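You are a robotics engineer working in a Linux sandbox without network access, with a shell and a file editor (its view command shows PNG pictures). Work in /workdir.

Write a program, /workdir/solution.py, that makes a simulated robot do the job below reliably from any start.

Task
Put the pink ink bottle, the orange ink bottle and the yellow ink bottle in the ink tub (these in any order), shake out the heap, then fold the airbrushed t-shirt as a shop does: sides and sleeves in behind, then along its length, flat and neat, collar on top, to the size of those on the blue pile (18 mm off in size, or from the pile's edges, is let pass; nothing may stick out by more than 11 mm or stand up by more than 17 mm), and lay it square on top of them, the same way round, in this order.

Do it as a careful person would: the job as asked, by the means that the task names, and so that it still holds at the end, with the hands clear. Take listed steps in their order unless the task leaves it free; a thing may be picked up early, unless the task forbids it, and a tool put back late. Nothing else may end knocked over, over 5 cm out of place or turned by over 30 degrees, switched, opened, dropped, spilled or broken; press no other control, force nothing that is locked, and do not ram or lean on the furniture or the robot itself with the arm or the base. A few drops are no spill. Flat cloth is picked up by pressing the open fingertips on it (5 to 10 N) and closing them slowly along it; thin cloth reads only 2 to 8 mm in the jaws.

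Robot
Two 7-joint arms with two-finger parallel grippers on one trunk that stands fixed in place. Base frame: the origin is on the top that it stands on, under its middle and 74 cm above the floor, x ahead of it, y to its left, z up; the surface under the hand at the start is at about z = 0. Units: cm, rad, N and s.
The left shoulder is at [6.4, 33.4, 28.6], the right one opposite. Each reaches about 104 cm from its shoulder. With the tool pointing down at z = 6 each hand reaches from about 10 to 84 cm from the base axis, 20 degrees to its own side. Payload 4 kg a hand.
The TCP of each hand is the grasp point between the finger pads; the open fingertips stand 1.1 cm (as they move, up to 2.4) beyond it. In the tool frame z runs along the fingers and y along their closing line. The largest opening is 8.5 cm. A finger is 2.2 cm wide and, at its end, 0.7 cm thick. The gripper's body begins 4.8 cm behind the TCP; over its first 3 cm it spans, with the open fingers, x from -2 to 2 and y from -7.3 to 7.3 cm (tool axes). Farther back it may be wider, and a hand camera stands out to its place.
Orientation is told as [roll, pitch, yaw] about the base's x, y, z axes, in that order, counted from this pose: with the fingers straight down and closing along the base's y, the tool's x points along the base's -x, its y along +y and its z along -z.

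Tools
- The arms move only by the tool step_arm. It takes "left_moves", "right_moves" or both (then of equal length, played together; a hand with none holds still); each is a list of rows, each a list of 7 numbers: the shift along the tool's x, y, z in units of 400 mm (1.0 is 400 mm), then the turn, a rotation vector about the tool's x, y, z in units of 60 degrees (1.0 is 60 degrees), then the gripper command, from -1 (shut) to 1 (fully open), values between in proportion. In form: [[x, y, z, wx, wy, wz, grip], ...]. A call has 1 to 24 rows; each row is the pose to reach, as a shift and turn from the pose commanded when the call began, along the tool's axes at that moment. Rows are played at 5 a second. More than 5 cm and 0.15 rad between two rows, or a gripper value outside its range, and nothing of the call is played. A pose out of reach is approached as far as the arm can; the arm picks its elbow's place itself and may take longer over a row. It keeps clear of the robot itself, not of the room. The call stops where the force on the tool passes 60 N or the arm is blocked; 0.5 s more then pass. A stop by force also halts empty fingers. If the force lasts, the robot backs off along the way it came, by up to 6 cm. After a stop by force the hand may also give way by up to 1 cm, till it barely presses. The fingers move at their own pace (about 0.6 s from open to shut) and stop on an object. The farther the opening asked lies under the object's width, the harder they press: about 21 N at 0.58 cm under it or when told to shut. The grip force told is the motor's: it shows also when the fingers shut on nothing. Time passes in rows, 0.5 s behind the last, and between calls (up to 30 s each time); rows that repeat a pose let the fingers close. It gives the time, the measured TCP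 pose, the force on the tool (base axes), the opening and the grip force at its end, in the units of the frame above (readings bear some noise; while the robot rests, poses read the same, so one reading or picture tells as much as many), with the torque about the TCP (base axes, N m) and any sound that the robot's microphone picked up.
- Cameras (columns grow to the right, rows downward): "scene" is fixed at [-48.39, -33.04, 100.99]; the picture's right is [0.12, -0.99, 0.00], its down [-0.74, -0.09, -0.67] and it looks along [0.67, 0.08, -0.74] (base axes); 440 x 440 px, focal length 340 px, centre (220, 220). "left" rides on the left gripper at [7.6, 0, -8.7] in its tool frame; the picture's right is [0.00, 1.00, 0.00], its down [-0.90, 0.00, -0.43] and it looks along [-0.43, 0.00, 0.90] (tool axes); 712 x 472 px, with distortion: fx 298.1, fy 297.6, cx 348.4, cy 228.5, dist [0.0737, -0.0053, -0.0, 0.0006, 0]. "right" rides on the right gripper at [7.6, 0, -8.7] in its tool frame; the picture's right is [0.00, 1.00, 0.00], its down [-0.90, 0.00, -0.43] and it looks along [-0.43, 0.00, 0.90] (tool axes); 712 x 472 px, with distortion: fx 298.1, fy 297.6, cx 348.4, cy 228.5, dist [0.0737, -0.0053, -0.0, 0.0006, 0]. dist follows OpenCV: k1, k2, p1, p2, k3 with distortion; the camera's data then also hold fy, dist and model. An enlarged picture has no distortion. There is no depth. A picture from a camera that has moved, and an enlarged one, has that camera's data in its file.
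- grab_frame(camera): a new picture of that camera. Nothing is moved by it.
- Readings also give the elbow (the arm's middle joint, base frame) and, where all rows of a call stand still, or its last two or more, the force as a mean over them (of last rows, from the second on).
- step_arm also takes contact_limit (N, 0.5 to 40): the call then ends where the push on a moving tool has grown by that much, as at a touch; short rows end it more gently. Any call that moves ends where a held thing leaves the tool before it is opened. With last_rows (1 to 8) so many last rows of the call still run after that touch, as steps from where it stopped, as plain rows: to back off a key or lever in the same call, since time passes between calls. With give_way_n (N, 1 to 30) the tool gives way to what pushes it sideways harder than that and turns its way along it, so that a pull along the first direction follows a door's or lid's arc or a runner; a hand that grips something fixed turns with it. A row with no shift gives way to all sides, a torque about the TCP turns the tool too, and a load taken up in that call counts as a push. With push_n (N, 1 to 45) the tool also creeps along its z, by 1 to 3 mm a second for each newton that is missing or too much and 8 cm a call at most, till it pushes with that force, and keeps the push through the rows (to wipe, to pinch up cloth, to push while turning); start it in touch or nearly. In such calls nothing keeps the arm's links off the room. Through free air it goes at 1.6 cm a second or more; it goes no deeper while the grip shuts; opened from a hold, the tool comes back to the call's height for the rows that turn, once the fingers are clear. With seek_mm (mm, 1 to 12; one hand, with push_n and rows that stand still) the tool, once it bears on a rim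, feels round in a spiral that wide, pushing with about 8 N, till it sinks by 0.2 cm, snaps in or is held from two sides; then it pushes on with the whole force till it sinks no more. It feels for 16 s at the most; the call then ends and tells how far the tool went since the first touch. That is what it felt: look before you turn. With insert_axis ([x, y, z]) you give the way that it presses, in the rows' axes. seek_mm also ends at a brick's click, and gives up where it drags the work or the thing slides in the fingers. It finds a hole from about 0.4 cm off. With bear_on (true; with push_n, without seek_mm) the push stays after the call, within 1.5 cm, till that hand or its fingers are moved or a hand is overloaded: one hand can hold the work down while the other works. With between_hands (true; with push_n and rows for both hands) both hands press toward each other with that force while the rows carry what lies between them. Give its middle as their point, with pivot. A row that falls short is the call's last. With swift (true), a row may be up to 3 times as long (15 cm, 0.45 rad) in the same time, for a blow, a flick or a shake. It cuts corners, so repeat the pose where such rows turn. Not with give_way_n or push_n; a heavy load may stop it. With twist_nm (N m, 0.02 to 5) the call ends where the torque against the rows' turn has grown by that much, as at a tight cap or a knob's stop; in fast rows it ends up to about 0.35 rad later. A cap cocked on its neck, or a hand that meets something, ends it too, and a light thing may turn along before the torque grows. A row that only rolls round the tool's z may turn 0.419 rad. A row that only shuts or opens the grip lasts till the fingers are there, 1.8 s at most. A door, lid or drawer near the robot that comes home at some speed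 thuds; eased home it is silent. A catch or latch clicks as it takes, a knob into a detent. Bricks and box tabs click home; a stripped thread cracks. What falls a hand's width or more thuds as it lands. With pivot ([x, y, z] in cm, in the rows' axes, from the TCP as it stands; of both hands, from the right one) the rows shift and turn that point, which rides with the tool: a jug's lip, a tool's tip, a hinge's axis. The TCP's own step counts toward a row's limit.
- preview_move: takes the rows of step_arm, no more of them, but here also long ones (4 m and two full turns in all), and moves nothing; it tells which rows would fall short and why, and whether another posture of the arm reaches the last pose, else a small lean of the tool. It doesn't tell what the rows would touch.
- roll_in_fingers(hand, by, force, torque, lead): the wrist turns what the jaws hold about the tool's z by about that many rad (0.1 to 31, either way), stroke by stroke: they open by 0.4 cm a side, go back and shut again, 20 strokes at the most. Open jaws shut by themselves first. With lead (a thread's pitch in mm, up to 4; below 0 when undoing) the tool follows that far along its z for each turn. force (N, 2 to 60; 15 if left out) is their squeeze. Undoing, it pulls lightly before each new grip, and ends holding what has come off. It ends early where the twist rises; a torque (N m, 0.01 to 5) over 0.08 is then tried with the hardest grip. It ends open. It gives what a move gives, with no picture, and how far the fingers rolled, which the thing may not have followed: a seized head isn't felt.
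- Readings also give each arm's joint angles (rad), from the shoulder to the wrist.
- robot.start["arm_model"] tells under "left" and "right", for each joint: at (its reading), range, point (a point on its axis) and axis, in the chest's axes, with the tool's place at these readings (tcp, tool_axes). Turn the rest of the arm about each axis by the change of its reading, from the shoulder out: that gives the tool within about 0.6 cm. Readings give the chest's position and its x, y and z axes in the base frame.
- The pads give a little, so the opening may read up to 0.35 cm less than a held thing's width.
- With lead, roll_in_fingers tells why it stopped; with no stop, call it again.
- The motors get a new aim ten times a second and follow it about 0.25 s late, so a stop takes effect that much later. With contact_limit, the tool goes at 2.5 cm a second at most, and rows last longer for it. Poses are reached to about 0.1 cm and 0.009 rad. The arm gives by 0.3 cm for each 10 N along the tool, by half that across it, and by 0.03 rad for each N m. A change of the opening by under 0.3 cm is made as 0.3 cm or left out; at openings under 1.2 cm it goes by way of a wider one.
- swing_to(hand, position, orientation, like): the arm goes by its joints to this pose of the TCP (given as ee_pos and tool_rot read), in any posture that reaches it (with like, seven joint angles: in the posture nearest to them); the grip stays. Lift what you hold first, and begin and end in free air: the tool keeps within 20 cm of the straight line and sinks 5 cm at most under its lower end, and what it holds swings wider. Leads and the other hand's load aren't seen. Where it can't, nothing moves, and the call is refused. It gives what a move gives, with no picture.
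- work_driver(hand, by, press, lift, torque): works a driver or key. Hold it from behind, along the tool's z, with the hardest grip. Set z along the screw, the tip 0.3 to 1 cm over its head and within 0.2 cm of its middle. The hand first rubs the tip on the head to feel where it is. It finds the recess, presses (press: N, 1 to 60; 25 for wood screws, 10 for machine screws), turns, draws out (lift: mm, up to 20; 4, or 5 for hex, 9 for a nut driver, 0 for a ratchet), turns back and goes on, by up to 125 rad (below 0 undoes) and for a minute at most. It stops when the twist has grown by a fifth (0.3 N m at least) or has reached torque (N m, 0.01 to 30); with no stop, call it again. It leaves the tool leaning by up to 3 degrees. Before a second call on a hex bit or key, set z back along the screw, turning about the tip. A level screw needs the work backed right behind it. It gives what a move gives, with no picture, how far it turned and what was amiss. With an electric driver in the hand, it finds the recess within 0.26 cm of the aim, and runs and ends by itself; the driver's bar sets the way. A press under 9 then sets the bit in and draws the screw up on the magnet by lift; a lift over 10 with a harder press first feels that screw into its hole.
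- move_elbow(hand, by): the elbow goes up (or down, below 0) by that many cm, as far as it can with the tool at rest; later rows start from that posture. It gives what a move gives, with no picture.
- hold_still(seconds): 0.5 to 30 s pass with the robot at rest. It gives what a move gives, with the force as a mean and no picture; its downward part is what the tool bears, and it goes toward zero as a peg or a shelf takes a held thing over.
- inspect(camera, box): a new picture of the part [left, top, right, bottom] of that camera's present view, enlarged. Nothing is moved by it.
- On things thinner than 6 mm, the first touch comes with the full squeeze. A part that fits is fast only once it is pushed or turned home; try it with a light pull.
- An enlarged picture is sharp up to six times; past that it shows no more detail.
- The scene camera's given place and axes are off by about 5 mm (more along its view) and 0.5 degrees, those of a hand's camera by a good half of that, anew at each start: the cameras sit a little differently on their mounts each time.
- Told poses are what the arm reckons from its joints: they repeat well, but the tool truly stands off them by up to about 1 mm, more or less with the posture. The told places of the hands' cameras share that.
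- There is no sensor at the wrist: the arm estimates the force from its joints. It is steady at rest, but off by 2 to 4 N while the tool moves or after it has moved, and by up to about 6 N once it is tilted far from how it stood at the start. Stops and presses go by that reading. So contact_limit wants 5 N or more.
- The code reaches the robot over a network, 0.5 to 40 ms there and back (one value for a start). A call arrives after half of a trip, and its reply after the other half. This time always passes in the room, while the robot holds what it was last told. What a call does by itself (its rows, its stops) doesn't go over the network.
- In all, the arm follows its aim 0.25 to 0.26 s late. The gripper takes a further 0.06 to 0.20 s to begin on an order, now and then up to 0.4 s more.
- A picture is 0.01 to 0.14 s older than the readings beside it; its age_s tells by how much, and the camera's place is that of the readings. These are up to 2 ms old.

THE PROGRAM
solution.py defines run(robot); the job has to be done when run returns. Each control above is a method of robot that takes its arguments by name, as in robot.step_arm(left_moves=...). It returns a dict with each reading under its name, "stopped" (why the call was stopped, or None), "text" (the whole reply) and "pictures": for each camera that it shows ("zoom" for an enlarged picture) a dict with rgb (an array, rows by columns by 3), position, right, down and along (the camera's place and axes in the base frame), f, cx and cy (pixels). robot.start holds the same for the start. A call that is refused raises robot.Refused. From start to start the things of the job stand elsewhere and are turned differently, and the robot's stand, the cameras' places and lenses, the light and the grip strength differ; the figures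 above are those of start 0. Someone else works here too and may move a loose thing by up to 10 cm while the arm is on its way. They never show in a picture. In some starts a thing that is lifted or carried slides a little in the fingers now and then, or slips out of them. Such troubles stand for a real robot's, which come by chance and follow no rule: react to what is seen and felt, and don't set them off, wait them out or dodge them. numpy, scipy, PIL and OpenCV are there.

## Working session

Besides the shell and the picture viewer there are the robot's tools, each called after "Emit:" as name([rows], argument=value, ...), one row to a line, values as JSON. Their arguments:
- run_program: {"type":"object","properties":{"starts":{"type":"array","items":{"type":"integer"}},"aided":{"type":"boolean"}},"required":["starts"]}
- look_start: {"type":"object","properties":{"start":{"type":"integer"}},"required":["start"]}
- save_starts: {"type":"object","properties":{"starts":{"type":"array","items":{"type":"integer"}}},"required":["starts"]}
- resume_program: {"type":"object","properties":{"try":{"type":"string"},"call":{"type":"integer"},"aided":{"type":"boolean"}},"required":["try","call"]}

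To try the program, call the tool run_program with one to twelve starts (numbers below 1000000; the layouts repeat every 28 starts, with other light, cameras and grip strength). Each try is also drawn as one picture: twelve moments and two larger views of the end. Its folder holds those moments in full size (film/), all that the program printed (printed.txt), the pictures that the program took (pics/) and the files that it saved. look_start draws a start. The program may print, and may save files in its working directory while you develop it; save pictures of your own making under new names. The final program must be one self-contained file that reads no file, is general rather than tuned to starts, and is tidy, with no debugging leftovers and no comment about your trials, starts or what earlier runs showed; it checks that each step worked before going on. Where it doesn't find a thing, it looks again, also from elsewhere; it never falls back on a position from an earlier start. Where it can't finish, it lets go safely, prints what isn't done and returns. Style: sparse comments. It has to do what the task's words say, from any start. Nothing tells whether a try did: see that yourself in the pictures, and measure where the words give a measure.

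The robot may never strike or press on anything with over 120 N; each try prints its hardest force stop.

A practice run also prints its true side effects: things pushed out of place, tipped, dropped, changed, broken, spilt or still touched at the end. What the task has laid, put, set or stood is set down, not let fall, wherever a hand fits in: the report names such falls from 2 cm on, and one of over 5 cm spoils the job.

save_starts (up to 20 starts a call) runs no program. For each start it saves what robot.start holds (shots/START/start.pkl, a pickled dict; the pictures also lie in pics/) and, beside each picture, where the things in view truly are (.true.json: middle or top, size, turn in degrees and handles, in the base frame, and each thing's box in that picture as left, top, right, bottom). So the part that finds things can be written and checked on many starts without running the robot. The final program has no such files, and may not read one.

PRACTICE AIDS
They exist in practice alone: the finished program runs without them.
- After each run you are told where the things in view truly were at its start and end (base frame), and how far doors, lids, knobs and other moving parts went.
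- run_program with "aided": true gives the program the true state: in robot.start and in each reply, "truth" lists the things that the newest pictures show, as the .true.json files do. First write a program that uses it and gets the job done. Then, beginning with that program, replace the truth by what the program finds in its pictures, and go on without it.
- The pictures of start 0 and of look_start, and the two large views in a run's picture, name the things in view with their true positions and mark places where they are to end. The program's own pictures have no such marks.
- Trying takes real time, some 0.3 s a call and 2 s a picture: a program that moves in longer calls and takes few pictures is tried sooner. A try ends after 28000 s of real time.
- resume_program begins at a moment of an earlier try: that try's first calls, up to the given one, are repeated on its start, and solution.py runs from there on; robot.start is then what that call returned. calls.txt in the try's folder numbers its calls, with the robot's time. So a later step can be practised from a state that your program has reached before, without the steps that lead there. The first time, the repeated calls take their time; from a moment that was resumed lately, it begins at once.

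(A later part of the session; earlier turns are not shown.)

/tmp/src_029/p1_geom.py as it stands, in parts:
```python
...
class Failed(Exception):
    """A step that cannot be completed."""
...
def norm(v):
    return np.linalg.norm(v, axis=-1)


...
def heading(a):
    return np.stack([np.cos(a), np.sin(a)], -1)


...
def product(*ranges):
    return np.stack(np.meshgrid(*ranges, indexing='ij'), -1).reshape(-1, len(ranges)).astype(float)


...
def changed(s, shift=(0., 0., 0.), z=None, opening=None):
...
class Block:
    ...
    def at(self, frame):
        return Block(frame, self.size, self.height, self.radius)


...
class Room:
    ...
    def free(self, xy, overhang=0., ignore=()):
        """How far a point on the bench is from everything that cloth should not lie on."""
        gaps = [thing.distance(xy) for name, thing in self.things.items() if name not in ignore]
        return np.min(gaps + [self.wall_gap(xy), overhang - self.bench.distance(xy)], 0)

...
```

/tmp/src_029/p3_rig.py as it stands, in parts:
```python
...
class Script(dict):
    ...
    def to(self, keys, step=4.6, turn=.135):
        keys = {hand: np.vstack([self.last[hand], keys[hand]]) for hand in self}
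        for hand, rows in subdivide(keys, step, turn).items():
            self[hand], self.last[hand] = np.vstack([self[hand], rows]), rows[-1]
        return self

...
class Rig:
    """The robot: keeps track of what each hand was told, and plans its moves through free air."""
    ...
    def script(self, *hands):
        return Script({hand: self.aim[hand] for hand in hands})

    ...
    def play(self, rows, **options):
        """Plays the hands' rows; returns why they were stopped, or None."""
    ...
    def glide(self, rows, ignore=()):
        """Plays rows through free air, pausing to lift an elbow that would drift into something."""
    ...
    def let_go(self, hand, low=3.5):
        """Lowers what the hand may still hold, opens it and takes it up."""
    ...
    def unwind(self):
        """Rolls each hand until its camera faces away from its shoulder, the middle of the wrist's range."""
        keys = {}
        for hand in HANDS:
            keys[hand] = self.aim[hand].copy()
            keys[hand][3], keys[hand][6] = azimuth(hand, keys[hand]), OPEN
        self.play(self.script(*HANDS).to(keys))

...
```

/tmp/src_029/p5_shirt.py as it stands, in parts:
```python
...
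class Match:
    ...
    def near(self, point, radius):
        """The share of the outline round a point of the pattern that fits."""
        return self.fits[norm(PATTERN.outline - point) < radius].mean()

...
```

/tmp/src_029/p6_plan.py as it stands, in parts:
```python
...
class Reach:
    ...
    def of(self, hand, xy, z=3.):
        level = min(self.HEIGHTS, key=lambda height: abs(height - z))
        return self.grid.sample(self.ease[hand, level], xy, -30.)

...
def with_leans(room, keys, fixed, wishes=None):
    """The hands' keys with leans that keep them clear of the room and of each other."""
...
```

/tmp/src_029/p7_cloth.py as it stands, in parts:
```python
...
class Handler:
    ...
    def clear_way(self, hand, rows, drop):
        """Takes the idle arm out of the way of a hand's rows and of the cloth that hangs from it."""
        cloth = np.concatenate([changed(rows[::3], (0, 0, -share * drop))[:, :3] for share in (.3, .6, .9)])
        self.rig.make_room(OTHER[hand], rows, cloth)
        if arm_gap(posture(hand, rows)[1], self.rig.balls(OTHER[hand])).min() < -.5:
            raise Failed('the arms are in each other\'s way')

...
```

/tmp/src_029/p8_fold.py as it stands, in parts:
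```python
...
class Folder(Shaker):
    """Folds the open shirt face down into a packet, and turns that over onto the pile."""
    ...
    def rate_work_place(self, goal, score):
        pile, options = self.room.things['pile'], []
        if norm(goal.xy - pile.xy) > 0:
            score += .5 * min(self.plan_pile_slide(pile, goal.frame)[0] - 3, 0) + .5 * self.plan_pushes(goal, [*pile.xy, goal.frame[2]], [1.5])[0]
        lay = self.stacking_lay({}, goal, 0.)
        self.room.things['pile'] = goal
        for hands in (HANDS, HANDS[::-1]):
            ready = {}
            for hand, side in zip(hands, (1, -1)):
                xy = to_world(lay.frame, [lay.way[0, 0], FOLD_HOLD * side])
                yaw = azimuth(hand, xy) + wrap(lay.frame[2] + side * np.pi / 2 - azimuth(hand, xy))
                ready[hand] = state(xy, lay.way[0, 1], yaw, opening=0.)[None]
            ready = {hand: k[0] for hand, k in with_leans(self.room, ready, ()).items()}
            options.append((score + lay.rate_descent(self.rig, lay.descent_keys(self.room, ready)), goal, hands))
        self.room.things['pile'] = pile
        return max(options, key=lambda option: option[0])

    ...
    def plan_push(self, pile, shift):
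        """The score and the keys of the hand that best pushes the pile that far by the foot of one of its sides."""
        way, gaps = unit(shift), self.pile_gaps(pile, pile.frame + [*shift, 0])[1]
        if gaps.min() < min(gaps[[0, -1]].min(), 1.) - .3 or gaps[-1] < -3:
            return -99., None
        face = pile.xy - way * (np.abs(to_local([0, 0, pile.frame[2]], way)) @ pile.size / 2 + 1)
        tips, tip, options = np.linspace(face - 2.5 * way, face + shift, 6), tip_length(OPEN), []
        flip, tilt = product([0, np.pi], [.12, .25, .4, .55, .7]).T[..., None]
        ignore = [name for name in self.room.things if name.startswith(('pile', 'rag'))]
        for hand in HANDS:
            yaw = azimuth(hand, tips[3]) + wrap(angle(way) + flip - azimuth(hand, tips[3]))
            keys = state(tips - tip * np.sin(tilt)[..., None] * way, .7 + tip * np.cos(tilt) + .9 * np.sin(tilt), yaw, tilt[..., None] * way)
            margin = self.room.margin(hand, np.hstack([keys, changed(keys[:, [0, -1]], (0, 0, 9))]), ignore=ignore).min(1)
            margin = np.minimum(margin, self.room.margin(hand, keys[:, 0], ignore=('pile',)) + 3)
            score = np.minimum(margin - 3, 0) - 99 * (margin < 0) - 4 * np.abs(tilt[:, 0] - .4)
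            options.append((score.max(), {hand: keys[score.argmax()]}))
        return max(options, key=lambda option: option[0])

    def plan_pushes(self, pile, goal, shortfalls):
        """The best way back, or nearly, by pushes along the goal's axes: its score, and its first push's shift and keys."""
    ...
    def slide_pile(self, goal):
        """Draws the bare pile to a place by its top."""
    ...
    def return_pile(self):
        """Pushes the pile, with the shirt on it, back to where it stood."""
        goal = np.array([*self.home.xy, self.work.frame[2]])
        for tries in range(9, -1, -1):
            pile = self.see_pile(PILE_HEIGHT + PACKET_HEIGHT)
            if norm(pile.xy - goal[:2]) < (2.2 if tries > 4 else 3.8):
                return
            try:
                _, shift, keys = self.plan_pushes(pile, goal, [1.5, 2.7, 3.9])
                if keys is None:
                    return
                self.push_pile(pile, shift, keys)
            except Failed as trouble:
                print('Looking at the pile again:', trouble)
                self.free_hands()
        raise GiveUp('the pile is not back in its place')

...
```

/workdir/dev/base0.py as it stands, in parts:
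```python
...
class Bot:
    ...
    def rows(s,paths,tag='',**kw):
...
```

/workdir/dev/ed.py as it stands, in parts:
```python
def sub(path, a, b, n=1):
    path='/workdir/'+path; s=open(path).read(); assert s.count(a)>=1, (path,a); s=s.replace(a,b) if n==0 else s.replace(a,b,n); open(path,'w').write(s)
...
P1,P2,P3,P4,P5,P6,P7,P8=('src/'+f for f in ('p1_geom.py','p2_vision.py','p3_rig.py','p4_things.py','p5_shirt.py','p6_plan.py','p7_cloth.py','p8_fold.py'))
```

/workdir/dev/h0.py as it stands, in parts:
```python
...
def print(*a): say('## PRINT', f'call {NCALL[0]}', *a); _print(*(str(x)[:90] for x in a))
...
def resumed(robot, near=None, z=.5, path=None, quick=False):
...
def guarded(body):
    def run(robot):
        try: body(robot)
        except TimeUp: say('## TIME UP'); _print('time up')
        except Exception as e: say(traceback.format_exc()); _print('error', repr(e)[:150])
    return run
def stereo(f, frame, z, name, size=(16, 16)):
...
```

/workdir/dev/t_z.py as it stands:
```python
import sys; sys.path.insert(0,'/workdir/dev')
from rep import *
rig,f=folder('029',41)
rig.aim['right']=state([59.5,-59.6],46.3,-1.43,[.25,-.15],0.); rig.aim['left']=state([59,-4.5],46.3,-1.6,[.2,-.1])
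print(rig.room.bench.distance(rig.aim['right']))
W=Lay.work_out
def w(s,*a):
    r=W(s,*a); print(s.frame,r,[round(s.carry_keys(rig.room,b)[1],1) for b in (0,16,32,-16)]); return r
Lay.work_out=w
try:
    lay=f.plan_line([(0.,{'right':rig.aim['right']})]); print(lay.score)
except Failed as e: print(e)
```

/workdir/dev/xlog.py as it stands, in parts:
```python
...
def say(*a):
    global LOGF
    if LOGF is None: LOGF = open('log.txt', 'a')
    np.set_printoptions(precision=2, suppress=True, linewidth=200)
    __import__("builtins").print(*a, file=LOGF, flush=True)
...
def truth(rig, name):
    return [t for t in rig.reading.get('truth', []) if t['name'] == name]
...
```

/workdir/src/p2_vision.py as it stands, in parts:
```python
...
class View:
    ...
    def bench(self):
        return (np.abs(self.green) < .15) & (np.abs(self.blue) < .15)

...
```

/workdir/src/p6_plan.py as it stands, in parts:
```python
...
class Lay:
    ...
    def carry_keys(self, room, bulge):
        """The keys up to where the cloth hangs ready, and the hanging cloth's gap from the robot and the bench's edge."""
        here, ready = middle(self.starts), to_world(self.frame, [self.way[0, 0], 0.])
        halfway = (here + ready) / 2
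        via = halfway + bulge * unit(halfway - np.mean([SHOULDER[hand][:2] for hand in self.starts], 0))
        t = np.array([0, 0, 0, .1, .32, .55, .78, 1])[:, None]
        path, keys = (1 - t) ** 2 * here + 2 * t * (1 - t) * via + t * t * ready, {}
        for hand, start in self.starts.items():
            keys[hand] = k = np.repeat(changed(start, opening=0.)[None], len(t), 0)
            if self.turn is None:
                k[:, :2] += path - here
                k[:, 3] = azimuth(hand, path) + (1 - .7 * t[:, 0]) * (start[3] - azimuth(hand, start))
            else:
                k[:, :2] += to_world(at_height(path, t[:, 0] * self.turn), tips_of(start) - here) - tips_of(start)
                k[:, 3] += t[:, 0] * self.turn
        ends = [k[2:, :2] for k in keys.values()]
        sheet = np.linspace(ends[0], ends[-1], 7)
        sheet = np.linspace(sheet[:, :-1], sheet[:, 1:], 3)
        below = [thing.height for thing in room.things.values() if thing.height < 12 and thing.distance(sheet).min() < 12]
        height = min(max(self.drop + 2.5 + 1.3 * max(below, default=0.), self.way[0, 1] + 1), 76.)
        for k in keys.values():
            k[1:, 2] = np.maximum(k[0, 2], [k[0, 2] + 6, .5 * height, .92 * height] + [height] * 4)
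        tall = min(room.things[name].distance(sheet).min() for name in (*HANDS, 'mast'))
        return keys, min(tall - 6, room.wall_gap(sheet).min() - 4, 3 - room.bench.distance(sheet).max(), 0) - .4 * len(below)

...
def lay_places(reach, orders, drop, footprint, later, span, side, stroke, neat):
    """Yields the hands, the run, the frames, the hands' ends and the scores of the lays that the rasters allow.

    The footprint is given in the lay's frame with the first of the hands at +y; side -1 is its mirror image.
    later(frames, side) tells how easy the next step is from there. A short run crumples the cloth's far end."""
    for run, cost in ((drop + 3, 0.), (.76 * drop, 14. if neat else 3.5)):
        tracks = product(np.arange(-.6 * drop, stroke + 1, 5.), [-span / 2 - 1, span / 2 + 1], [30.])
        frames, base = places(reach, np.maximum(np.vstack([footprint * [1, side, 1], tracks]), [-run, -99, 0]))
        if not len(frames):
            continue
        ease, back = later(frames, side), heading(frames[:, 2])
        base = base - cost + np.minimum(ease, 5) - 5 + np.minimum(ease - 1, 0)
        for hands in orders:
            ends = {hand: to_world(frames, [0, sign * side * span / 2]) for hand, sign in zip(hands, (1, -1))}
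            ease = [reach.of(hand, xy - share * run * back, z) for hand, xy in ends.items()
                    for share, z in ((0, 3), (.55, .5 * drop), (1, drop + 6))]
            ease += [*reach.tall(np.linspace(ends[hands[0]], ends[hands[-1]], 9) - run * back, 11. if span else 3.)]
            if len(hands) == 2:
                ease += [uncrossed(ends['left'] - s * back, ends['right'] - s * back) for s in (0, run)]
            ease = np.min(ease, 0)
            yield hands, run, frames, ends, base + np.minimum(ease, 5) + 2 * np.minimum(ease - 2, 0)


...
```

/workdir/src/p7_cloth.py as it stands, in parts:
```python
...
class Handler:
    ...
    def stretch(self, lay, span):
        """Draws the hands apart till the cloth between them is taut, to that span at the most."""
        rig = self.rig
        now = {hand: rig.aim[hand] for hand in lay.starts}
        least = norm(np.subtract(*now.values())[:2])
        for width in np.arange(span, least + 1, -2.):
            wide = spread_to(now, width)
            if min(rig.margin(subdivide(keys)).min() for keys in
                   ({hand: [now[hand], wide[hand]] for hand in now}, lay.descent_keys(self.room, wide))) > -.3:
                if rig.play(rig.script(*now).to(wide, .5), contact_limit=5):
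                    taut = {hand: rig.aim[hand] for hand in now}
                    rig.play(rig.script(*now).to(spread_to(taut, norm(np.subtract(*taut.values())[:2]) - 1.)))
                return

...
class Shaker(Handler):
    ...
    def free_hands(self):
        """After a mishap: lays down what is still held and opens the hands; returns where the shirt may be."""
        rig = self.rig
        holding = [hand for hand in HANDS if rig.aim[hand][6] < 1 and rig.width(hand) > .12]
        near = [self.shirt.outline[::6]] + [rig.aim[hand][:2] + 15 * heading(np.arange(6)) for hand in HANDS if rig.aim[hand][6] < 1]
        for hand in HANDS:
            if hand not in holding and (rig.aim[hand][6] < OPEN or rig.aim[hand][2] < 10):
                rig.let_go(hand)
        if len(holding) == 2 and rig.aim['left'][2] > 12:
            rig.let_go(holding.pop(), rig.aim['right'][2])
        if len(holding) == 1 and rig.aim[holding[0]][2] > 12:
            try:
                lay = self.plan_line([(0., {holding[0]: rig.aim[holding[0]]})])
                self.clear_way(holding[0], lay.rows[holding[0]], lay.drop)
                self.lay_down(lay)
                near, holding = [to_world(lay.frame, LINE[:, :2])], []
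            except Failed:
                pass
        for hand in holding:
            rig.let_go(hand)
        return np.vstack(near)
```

```bash
cd /workdir/runs; for s in 29 32 45; do echo == $s; sed -n '/checkpoint squared/,$p' 029_start$s/log.txt | grep -v "grab\|unplanned" | cut -c1-300 | head -48; done
```

```text
== 29
## R=7147 call 498 checkpoint squared
[499 t=1379.0 R=7148] step 1  |r [37.25, -46.24, 49.92] F[-1.0, 0.7, 0.9] w8.53 e[6, -35, 71] 
## PILE 500 [ 34.97 -46.41  -0.2 ] [23.87 20.21] 0.87 []
## PLACED top 7.5 size None corners [-10.87  -9.57   9.4  -11.34  10.25  10.38 -10.92   9.61] own [11.22  5.67 10.9  -6.23  1.33  6.61  2.38 -4.51 11.48 -0.6 ] [4.5, 4.7, 5.1, 5.8, 4.4]
## R=7150 call 500 push [ -5.25 -34.75] right [ 37.16 -31.93   2.06  -1.72  -0.06  -0.4    8.5 ]
[501 t=1383.0 R=7155] step 11  |r [37.26, -31.98, 11.07] F[-0.4, 0.4, 2.3] w8.53 e[24, -26, 66] 
[502 t=1387.5 R=7188] step 20  |r [33.76, -55.48, 2.62] F[1.0, 7.2, 15.2] w8.67 e[33, -34, 61] 
[503 t=1390.1 R=7214] step 9  |r [31.86, -67.96, 3.01] F[-1.3, 1.0, 5.6] w8.81 e[29, -46, 61] STOP stopped in row 9 (right hand): the force on the tool passed its limit at 60 N (the readings are from after the
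[504 t=1391.1 R=7217] step 2  |r [31.97, -67.85, 11.92] F[-0.5, 0.4, 1.2] w8.53 e[19, -45, 66] 
## PRINT call 504 Looking at the pile again: stopped in row 9 (right hand): the force on the tool passed its limit at 60 N (the readings are from after the stop); the commanded pose is now the measured one
[505 t=1394.2 R=7220] step 11  |r [37.47, -46.09, 49.83] F[-0.4, -0.4, 0.2] w8.53 e[7, -35, 71] 
## PILE 506 [ 32.5  -74.75   1.46] [19.01 20.86] 0.0 []
## PLACED top 7.5 size None corners [-12.78  14.98 -18.25  -4.64   2.73  -9.66   6.05  11.23] own [ -2.2   -9.7  -13.77  -6.96   0.78  -0.22 -10.42   0.96  -8.34  -8.77] [4.5, 4.7, 5.1, 5.8, 4.4]
[507 t=1398.8 R=7228] step 7  |l [39.42, 26.19, 49.92] F[1.1, -1.1, -2.6] w8.53 e[0, 33, 70] 
[509 t=1402.9 R=7234] step 7  |r [18.54, -64.56, 50.08] F[0.1, 0.9, 0.4] w8.53 e[3, -25, 70] 
[511 t=1407.8 R=7241] step 14  |l [29.66, 57.51, 50.01] F[-0.4, -2.2, -0.3] w8.53 e[7, 34, 71] 
[513 t=1412.7 R=7249] step 14  |r [34.05, -13.68, 49.88] F[-2.8, -2.2, 2.0] w8.53 e[11, -37, 70] 
[515 t=1419.0 R=7257] step 14  |r [21.62, -73.16, 37.96] F[1.0, -1.0, 0.7] w8.53 e[6, -36, 71] 
## PILE 516 [ 29.61 -78.84  -0.31] [23.04 22.03] 0.78 [([30.1, -79.2, 3.1], -103.0, [21.5, 24.4, 2.1]), ([31.5, -77.8, 1.0], -100.0, [21.5, 24.4, 2.1])]
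## PLACED top 7.5 size None corners [-10.67 -10.69   9.64 -12.21  10.46   9.34 -10.68   8.51] own [11.46  4.52 11.04 -7.36  1.58  5.58  2.62 -5.63 11.75 -1.68] [4.5, 4.7, 5.1, 5.8, 4.4]
## R=7259 call 516 push [-7.47  1.13] right [ 46.29 -81.36   1.99  -3.29  -0.25   0.04   8.5 ]
[517 t=1424.3 R=7263] step 17  |r [46.31, -81.43, 11.09] F[-1.8, 0.1, 0.2] w8.53 e[37, -56, 45] 
[518 t=1427.3 R=7265] swin  {'hand': 'right'} |r [46.31, -81.39, 10.99] F[-0.6, -0.2, 0.2] w8.53 e[32, -60, 47] 
[519 t=1430.7 R=7282] step 14  |r [36.31, -79.81, 2.01] F[-1.7, -0.1, 1.7] w8.53 e[28, -61, 51] 
[520 t=1432.0 R=7284] step 4  |r [38.81, -80.19, 12.06] F[-2.2, -0.6, 2.2] w8.53 e[28, -59, 54] 
[521 t=1434.7 R=7287] step 9  |r [29.18, -69.35, 49.99] F[0.1, -0.1, -1.0] w8.53 e[8, -35, 71] 
## PILE 522 [ 22.39 -77.83  -0.2 ] [23.35 22.87] 0.81 []
## PLACED top 7.5 size None corners [-11.41 -10.79  11.42 -10.75  10.48   8.34 -10.72   8.31] own [11.22  3.59 10.44 -8.39  1.38  4.9   2.07 -6.28 11.35 -2.71] [4.5, 4.7, 5.1, 5.8, 4.4]
## R=7289 call 522 push [-0.33 -2.16] right [ 24.77 -62.13   2.06  -1.72  -0.06  -0.4    8.5 ]
[523 t=1438.8 R=7292] step 9  |r [24.72, -62.25, 11.15] F[-1.9, -0.4, 1.1] w8.53 e[17, -41, 68] 
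[524 t=1440.4 R=7294] step 3  |r [24.75, -62.16, 3.09] F[-0.7, -0.1, 1.0] w8.53 e[36, -36, 58] 
[525 t=1442.2 R=7302] step 6  |r [24.16, -66.81, 2.23] F[-0.8, 2.5, 5.4] w8.57 e[37, -40, 56] 
[526 t=1444.6 R=7307] step 4  |r [24.44, -64.37, 12.09] F[-1.8, 0.8, 0.3] w8.53 e[15, -43, 68] 
[527 t=1447.5 R=7310] step 6  |r [21.52, -73.12, 38.01] F[-0.1, 0.1, 1.5] w8.53 e[5, -33, 71] 
## PILE 528 [ 21.2  -79.97  -0.25] [23.26 22.34] 0.82 [([21.6, -80.6, 3.1], -102.0, [21.5, 24.4, 2.1]), ([22.9, -79.2, 1.0], -100.0, [21.5, 24.4, 2.1])]
## PLACED top 7.5 size None corners [-11.21 -10.56   9.03 -12.98  10.81   8.55 -10.39   8.65] own [11.65  3.7  10.69 -8.21  1.77  5.18  2.29 -6.05 11.62 -2.6 ] [4.5, 4.7, 5.1, 5.8, 4.4]
[529 t=1452.9 R=7317] step 20  |l [18.22, 1.34, 25.84] F[0.6, -1.3, -2.6] w8.53 e[1, 36, 70] 
## tub 530 [20.34 -4.63  2.15] [20.04 -4.8   2.15] [([20.4, -5.1, 0.4], -57.0)]
## PRINT call 530 Done.
== 32
## R=3830 call 273 checkpoint squared
[274 t=699.2 R=3832] step 1  |r [34.11, -52.22, 37.91] F[0.2, 0.0, 2.3] w8.51 e[3, -38, 70] 
## PILE 275 [ 39.82 -48.89   5.95] [23.17 20.12] 0.83 [([39.6, -48.5, 3.1], -105.0, [21.5, 24.4, 2.1]), ([40.6, -48.7, 1.0], -107.0, [21.5, 24.4, 2.1])]
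## PLACED top 7.5 size None corners [-10.05  -9.6   10.9  -10.55  10.08  10.   -10.47   9.18] own [11.09  3.05 11.51 -8.01  3.09  6.02  2.69 -5.12 11.34 -0.14] [4.6, 5.1, 5.5, 5.5, 4.8]
## R=3834 call 275 push [-7.42  2.3 ] right [ 54.76 -53.53   1.99  -0.3   -0.24   0.07   8.5 ]
[276 t=702.9 R=3838] step 8  |r [54.76, -53.54, 11.06] F[-1.2, 1.3, 1.6] w8.51 e[33, -53, 53] 
[277 t=705.7 R=3841] swin  {'hand': 'right'} |r [54.75, -53.49, 11.03] F[-0.6, 1.4, 0.7] w8.51 e[36, -46, 55] 
[278 t=709.0 R=3869] step 14  |r [45.23, -50.63, 2.51] F[3.7, 0.6, 7.8] w8.61 e[34, -46, 57] 
[279 t=710.5 R=3877] step 4  |r [47.31, -51.25, 12.02] F[-0.1, 2.4, -0.1] w8.51 e[31, -44, 60] 
[280 t=713.8 R=3881] step 9  |r [37.41, -46.23, 50.0] F[-1.7, 1.3, -0.2] w8.51 e[7, -34, 71] 
## PILE 281 [ 32.75 -46.26  -0.34] [23.36 20.67] 0.83 []
## PLACED top 7.5 size None corners [-10.21  -9.69  10.75 -10.78  10.08   9.76 -11.09   8.45] own [11.02  2.88 11.4  -8.12  3.06  5.91  2.65 -5.26 11.3  -0.31] [4.6, 5.1, 5.5, 5.5, 4.8]
## R=3883 call 281 push [-10.72 -34.49] right [ 37.11 -32.22   2.06   1.27  -0.12  -0.38   8.5 ]
[282 t=717.0 R=3888] step 9  |r [37.16, -32.19, 10.98] F[-0.4, 1.9, 1.1] w8.51 e[27, -33, 65] 
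[283 t=718.7 R=3890] swin  {'hand': 'right'} |r [37.21, -32.26, 10.96] F[-1.1, 1.4, -0.8] w8.51 e[25, -27, 66] 
[284 t=723.3 R=3953] step 20  |r [29.85, -55.57, 2.53] F[0.2, 8.7, 11.3] w8.68 e[32, -36, 61] 
[285 t=725.6 R=3984] step 9  |r [26.57, -66.11, 3.08] F[0.0, 4.7, 4.0] w8.68 e[30, -44, 61] STOP stopped in row 9 (right hand): the force on the tool passed its limit at 60 N (the readings are from after the
[286 t=726.6 R=3987] step 2  |r [26.72, -66.1, 11.93] F[-0.9, 2.1, -1.7] w8.51 e[18, -44, 68] 
## PRINT call 286 Looking at the pile again: stopped in row 9 (right hand): the force on the tool passed its limit at 60 N (the readings are from after the stop); the commanded pose is now the measured one
[287 t=729.3 R=3990] step 10  |r [37.47, -46.16, 49.93] F[-1.6, 1.2, 0.1] w8.51 e[7, -34, 71] 
## PILE 288 [ 24.41 -73.51   1.3 ] [20.9  21.57] 0.0 []
## PLACED top 7.4 size None corners [-12.35  13.02 -16.83  -7.8    2.93 -10.69   5.8   10.3 ] own [ -3.99 -10.41 -14.94  -8.63   0.44  -3.08 -10.41  -0.55  -7.2  -10.04] [4.5, 4.8, 5.4, 5.5, 4.7]
[289 t=733.0 R=3997] step 7  |l [39.24, 26.19, 49.94] F[0.4, 0.6, -0.4] w8.51 e[0, 34, 70] 
[291 t=738.7 R=4005] step 18  |r [18.41, -64.73, 50.0] F[-0.7, 2.4, 0.6] w8.51 e[2, -26, 70] 
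[293 t=743.3 R=4013] step 14  |l [29.61, 57.44, 50.07] F[1.5, -1.3, -0.4] w8.51 e[7, 34, 71] 
[295 t=748.6 R=4021] step 14  |r [34.06, -13.86, 49.98] F[-0.5, 1.4, 1.3] w8.51 e[10, -36, 70] 
[297 t=755.7 R=4032] step 14  |r [21.58, -72.96, 37.96] F[-1.6, 1.4, 1.0] w8.51 e[5, -33, 71] 
## PILE 298 [ 22.72 -77.23  -0.44] [23.01 22.02] 0.81 [([22.3, -76.9, 3.1], -111.0, [21.5, 24.4, 2.1]), ([23.9, -75.7, 1.0], -109.0, [21.5, 24.4, 2.1])]
## PLACED top 7.4 size None corners [-10.75 -10.33  10.53 -11.15   9.97   8.81 -11.21   8.02] own [10.88  1.95 11.02 -9.15  2.9   5.05  2.28 -6.08 11.07 -1.28] [4.5, 4.8, 5.4, 5.5, 4.7]
## R=4034 call 298 push [-1.06 -3.4 ] right [ 27.6  -61.55   2.06  -1.87  -0.12  -0.38   8.5 ]
[299 t=759.5 R=4037] step 7  |r [27.61, -61.48, 11.04] F[-0.7, 1.7, -0.5] w8.51 e[23, -37, 67] 
[300 t=761.4 R=4039] swin  {'hand': 'right'} |r [27.6, -61.53, 11.08] F[-1.9, 2.8, -0.2] w8.51 e[19, -42, 68] 
[301 t=763.8 R=4049] step 9  |r [25.8, -67.27, 2.26] F[0.8, 6.2, 7.1] w8.55 e[31, -45, 60] 
[302 t=765.2 R=4053] step 4  |r [26.47, -64.96, 12.08] F[0.0, 1.8, -1.0] w8.51 e[18, -43, 68] 
[303 t=768.1 R=4057] step 9  |r [21.71, -72.96, 50.03] F[-3.1, 1.4, -0.4] w8.51 e[6, -34, 71] 
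## PILE 304 [ 21.33 -79.8   -0.49] [23.09 22.48] 0.79 []
## PLACED top 7.4 size None corners [-10.79 -10.46  10.48 -11.32  10.02   8.58 -11.21   7.87] own [10.85  1.66 10.98 -9.47  2.95  4.84  2.18 -6.32 11.11 -1.59] [4.5, 4.8, 5.4, 5.5, 4.7]
[305 t=773.7 R=4066] step 20  |l [18.17, 1.3, 25.99] F[0.6, -0.7, -2.7] w8.51 e[2, 37, 70] 
## tub 306 [17.73 -4.82  1.25] [17.7  -4.78  1.26] [([17.8, -4.9, 0.4], -108.0)]
## PRINT call 306 Done.
== 45
## R=4491 call 296 checkpoint squared
[297 t=829.9 R=4493] step 1  |r [37.27, -46.25, 37.95] F[0.6, -2.3, 0.4] w8.52 e[8, -37, 70] 
## PILE 298 [ 32.85 -53.65  -0.09] [23.52 19.82] 0.88 [([32.8, -53.4, 3.1], -97.0, [21.5, 24.4, 2.1]), ([33.7, -53.9, 1.0], -100.0, [21.5, 24.4, 2.1])]
## PLACED top 7.8 size None corners [-10.65  -9.52  11.25  -9.7   10.33   9.8  -11.44   9.68] own [10.84  2.92 10.86 -7.52  3.95  4.82  2.36 -4.56 11.58  1.38] [5.2, 4.8, 6.3, 4.9, 5.1]
## R=4495 call 298 push [ -3.78 -24.98] right [ 35.03 -39.26   2.06  -1.72  -0.06  -0.4    8.5 ]
[299 t=833.0 R=4499] step 7  |r [34.88, -39.3, 10.97] F[-0.8, -1.8, 0.8] w8.52 e[23, -33, 67] 
[300 t=837.5 R=4546] step 20  |r [31.73, -60.94, 2.55] F[0.5, 8.9, 15.4] w8.81 e[31, -41, 61] 
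[301 t=839.0 R=4561] step 4  |r [30.93, -66.0, 2.82] F[0.8, 1.8, 3.5] w8.76 e[29, -46, 61] STOP stopped in row 4 (right hand): the force on the tool passed its limit at 60 N (the readings are from after the
[302 t=840.1 R=4569] step 2  |r [30.98, -65.93, 11.71] F[-0.1, 1.0, -1.8] w8.52 e[19, -45, 67] 
## PRINT call 302 Looking at the pile again: stopped in row 4 (right hand): the force on the tool passed its limit at 60 N (the readings are from after the stop); the commanded pose is now the measured one
[303 t=842.4 R=4572] step 8  |r [37.48, -46.18, 37.87] F[0.7, -2.3, -1.4] w8.52 e[8, -34, 71] 
## PILE 304 [ 29.67 -74.27   6.17] [23.24 21.  ] 0.77 []
## PLACED top 7.8 size None corners [-11.86 -12.62   9.79 -14.38  10.51   5.04 -11.04   6.71] own [ 10.42  -1.82   9.74 -12.27   3.8    0.52   1.36  -8.63  11.11  -3.45] [5.2, 4.8, 6.3, 4.9, 5.0]
[305 t=844.9 R=4577] step 5  |r [35.99, -63.86, 50.0] F[0.2, -1.8, 0.9] w8.52 e[6, -34, 71] 
## PILE 306 [ 29.13 -76.96  -0.19] [23.38 22.36] 0.86 []
## PLACED top 7.8 size None corners [-10.96 -10.64  10.77 -10.94  10.18   8.49 -11.43   8.71] own [10.55  1.64 10.58 -8.84  3.78  3.52  1.97 -5.77 11.35  0.06] [5.2, 4.8, 6.3, 4.9, 5.0]
## R=4579 call 306 push [-6.73  1.02] right [ 44.95 -79.36   2.06  -0.15  -0.4    0.06   8.5 ]
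[307 t=850.1 R=4584] step 13  |r [44.98, -79.45, 11.19] F[1.8, -1.6, -2.1] w8.52 e[34, -60, 44] 
[308 t=853.4 R=4607] step 14  |r [36.16, -78.1, 2.85] F[8.1, -1.0, 8.4] w8.64 e[30, -61, 49] 
[309 t=855.5 R=4614] step 4  |r [38.15, -78.37, 11.88] F[1.3, -0.5, -1.9] w8.52 e[29, -60, 52] 
[310 t=857.8 R=4617] step 8  |r [13.34, -75.35, 37.98] F[1.7, 0.7, 1.0] w8.52 e[2, -43, 69] 
## PILE 311 [ 22.6  -76.58  -0.18] [23.21 21.9 ] 0.87 [([22.7, -76.9, 3.1], -102.0, [21.5, 24.4, 2.1]), ([25.1, -75.7, 1.0], -104.0, [21.5, 24.4, 2.1])]
## PLACED top 7.8 size None corners [-10.82 -10.93  11.01 -10.82  10.     8.71 -11.7    8.43] own [10.45  1.78 10.72 -8.64  3.61  3.59  2.06 -5.74 11.23  0.29] [5.2, 4.9, 6.3, 4.9, 5.0]
## R=4619 call 311 push [ -1.78 -11.76] right [ 24.88 -61.54   2.06  -1.72  -0.06  -0.4    8.5 ]
[312 t=863.5 R=4624] step 15  |r [24.89, -61.46, 11.12] F[0.4, -1.1, -1.1] w8.52 e[21, -36, 68] 
[313 t=865.9 R=4627] swin  {'hand': 'right'} |r [24.9, -61.55, 11.12] F[0.1, -0.3, -1.2] w8.52 e[17, -42, 68] 
[314 t=867.8 R=4630] step 3  |r [24.87, -61.59, 3.04] F[0.9, -1.2, -1.1] w8.52 e[38, -33, 56] 
[315 t=870.5 R=4655] step 11  |r [22.77, -75.83, 2.3] F[0.1, 3.9, 4.4] w8.64 e[37, -46, 54] 
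[316 t=871.5 R=4660] step 4  |r [23.15, -73.41, 4.72] F[-0.3, -1.6, -0.3] w8.52 e[37, -43, 56] STOP stopped in row 2 (right hand): the held thing left the tool; the commanded pose is now the measured one
[317 t=872.5 R=4661] step 2  |r [23.14, -73.27, 12.08] F[0.8, -1.9, -2.3] w8.52 e[37, -37, 57] 
[318 t=873.6 R=4662] step 2  |r [23.51, -75.29, 18.54] F[0.5, -2.3, -2.2] w8.52 e[42, -37, 50] 
[319 t=883.4 R=4672] swin  {'hand': 'right'} |r [23.52, -75.37, 18.5] F[-0.1, -1.9, -0.6] w8.52 e[14, -45, 68] 
[320 t=885.1 R=4674] step 6  |r [24.89, -81.42, 37.99] F[-0.2, -1.0, -3.0] w8.52 e[18, -48, 66] 
## PILE 321 [ 20.84 -88.55  -0.13] [23.54 22.17] 0.82 [([21.2, -89.2, 3.1], -100.0, [21.5, 24.4, 2.1]), ([23.5, -88.2, 1.0], -102.0, [21.5, 24.4, 2.1])]
## PLACED top 7.8 size None corners [-10.55 -11.15  11.24 -11.16  10.33   8.39 -11.34   8.21] own [10.75  1.49 10.95 -8.98  3.95  3.3   2.39 -6.09 11.57 -0.12] [5.2, 4.9, 6.3, 4.9, 5.0]
## R=4676 call 321 push [-10.44   1.58] right [ 36.26 -90.88   1.9   -3.29  -0.12   0.02   8.5 ]
[322 t=888.5 R=4680] step 7  |r [36.22, -90.84, 10.94] F[1.3, -0.6, 0.5] w8.52 e[26, -64, 49] 
[323 t=892.6 R=4709] step 14  |r [23.34, -88.96, 1.89] F[0.8, -0.3, -0.7] w8.52 e[21, -65, 51] 
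[324 t=894.1 R=4713] step 4  |r [25.75, -89.32, 11.95] F[0.8, 0.6, -0.7] w8.52 e[20, -62, 55] 
[325 t=896.4 R=4715] step 8  |r [4.67, -75.98, 37.97] F[0.1, -1.2, -1.1] w8.52 e[5, -33, 71] 
## PILE 326 [  8.   -87.02  -0.06] [23.14 22.39] 0.86 [([8.6, -87.7, 3.1], -96.0, [21.5, 24.4, 2.1]), ([10.7, -86.4, 1.0], -98.0, [21.5, 24.4, 2.1])]
## PLACED top 7.8 size None corners [-10.31 -11.16  11.45 -11.37  10.59   8.22 -11.05   8.23] own [11.03  1.33 11.11 -9.18  4.2   3.2   2.5  -6.13 11.84 -0.22] [5.2, 4.9, 6.3, 4.9, 5.0]
## R=4717 call 326 push [ 2.34 -0.35] right [ -8.23 -84.56   2.06  -0.15   0.4   -0.06   8.5 ]
[327 t=901.2 R=4722] step 17  |r [-8.3, -84.6, 10.99] F[1.3, -0.8, 1.0] w8.52 e[-13, -58, 57] 
[328 t=902.6 R=4724] swin  {'hand': 'right'} |r [-8.29, -84.58, 11.03] F[0.9, -1.2, 0.3] w8.52 e[-9, -60, 58] 
[329 t=904.9 R=4730] step 9  |r [-3.35, -85.3, 2.06] F[0.2, 0.6, -0.2] w8.52 e[-8, -63, 54] 
[330 t=906.2 R=4737] step 4  |r [-5.87, -84.82, 12.13] F[0.6, -1.2, 0.7] w8.52 e[-8, -59, 58] 
[331 t=909.3 R=4741] step 8  |r [13.27, -75.43, 37.85] F[0.9, -1.5, 0.1] w8.52 e[5, -33, 71] 
```

```bash
cd /workdir/dev; python - <<'E'
from ed import *
sub(P6,"np.maximum(k[0, 2], [k[0, 2] + 6, .5 * height","np.maximum(k[0, 2], [min(k[0, 2], 8) + 6, .5 * height")
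sub(P6,"11. if span else 3.)]","11. if span else -2.)]")
sub(P7,"if rig.play(rig.script(*now).to(wide, .5), contact_limit=5):","if rig.play(rig.script(*now).to(wide, .35), contact_limit=4):")
sub(P7,"""        for hand in holding:
            rig.let_go(hand)
        return np.vstack(near)
""","""        for hand in holding:
            if rig.aim[hand][2] > 12:
                self.draw_in(hand)
            near.append(rig.aim[hand][:2] + 15 * heading(np.arange(6)))
            rig.let_go(hand)
        return np.vstack(near)

    def draw_in(self, hand):
        \"\"\"Takes a hand with hanging cloth to over a free part of the bench.\"\"\"
        rig, spots, now = self.rig, self.reach.spots, self.rig.aim[hand]
        ease = np.minimum(self.reach.of(hand, spots), self.reach.of(hand, spots, now[2]))
        score = np.minimum(self.reach.free(spots), 16) + 3 * np.minimum(ease, 3) - .1 * norm(spots - now[:2])
        keys = with_leans(self.room, {hand: np.linspace(now, changed(now, spots[score.argmax()] - now[:2]), 5)}, (0,))
        try:
            self.clear_way(hand, keys[hand], now[2])
            rig.glide(rig.script(hand).to(keys))
        except Failed as trouble:
            print('Laying the shirt down where it is:', trouble)
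""")
sub(P8,"product([0, np.pi], [.12, .25, .4, .55, .7])","product([0, np.pi], TILTS)")
sub(P8,".7 + tip * np.cos(tilt) + .9 * np.sin(tilt), yaw","TIPZ + tip * np.cos(tilt) + .9 * np.sin(tilt), yaw")
sub(P8,"4 * np.abs(tilt[:, 0] - .4)","4 * np.abs(tilt[:, 0] - TILT)")
sub(P8,"goal = np.array([*self.home.xy, self.work.frame[2]])","goal = self.home.frame")
sub(P8,"self.plan_pushes(goal, [*pile.xy, goal.frame[2]], [1.5])","self.plan_pushes(goal, pile.frame, [1.5])")
E
python t_z.py | tail -3
cat > e18.py <<'E'
PARAMS = [(.7,.4,1.6),(.15,.4,1.6),(.15,.25,1.6),(.15,.12,1.6),(.15,0.,1.6),(.35,.25,1.6),(.35,.12,1.6),(.15,.55,1.6),(.15,.7,1.6),(.15,.25,.8),(.0,.25,1.6),(.15,-.1,1.6)]
TIPZ, TILT, SPEED = PARAMS[K // 28 % 12]; TILTS = [TILT]
def body(robot):
    global PACKET_HEIGHT, TILTS
    PACKET_HEIGHT = 0.
    Folder.plan_ahead = lambda s: None
    f = resumed(robot, path=f'/workdir/rooms/{K % 28}.pkl'); rig = f.rig; rig.unwind()
    f.work = f.home.at(f.home.frame + [11., 33., -.2]); say('## PARAMS', TIPZ, TILT, SPEED, f.home.frame)
    def skim(self, rows, ignore=()):
        n = len(next(iter(rows.values())))
        for i in range(0, n, 7):
            if self.play({h: r[i:i + 7] for h, r in rows.items()}): raise Failed('stop')
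    f.slide_pile(f.work)
    Rig.skim = skim
    f.return_pile()
    stereo(f, f.room.things['pile'].frame, 3., 'end'); say('## END', [(x['centre'], x['yaw']) for x in truth(rig, 'folded t-shirt')])
run = guarded(body)
E
sed -i 's/\.to(keys, 1\.6), (.pile.,))/.to(keys, SPEED), ("pile",))/' ../src/p8_fold.py; grep -n SPEED ../src/p8_fold.py; cd ..; dev/b.sh "" 900 dev/e18.py
```

```text
458:        self.rig.skim(self.rig.script(hand).to({hand: changed(rows[0], (0, 0, 2))}).to(keys, SPEED), ("pile",))
2929 solution.py
Traceback (most recent call last):
  File "/workdir/dev/t_z.py", line 3, in <module>
    rig,f=folder('029',41)
          ~~~~~~^^^^^^^^^^
  File "/workdir/dev/rep.py", line 24, in folder
    return rig,Folder(rig)
               ~~~~~~^^^^^
  File "<string>", line 2189, in __init__
  File "<string>", line 2208, in plan_ahead
  File "<string>", line 2521, in work_places
  File "<string>", line 1833, in best_of
  File "<string>", line 2495, in rate_work_place
  File "<string>", line 2564, in plan_pushes
  File "<string>", line 2543, in plan_push
NameError: name 'TILTS' is not defined
```

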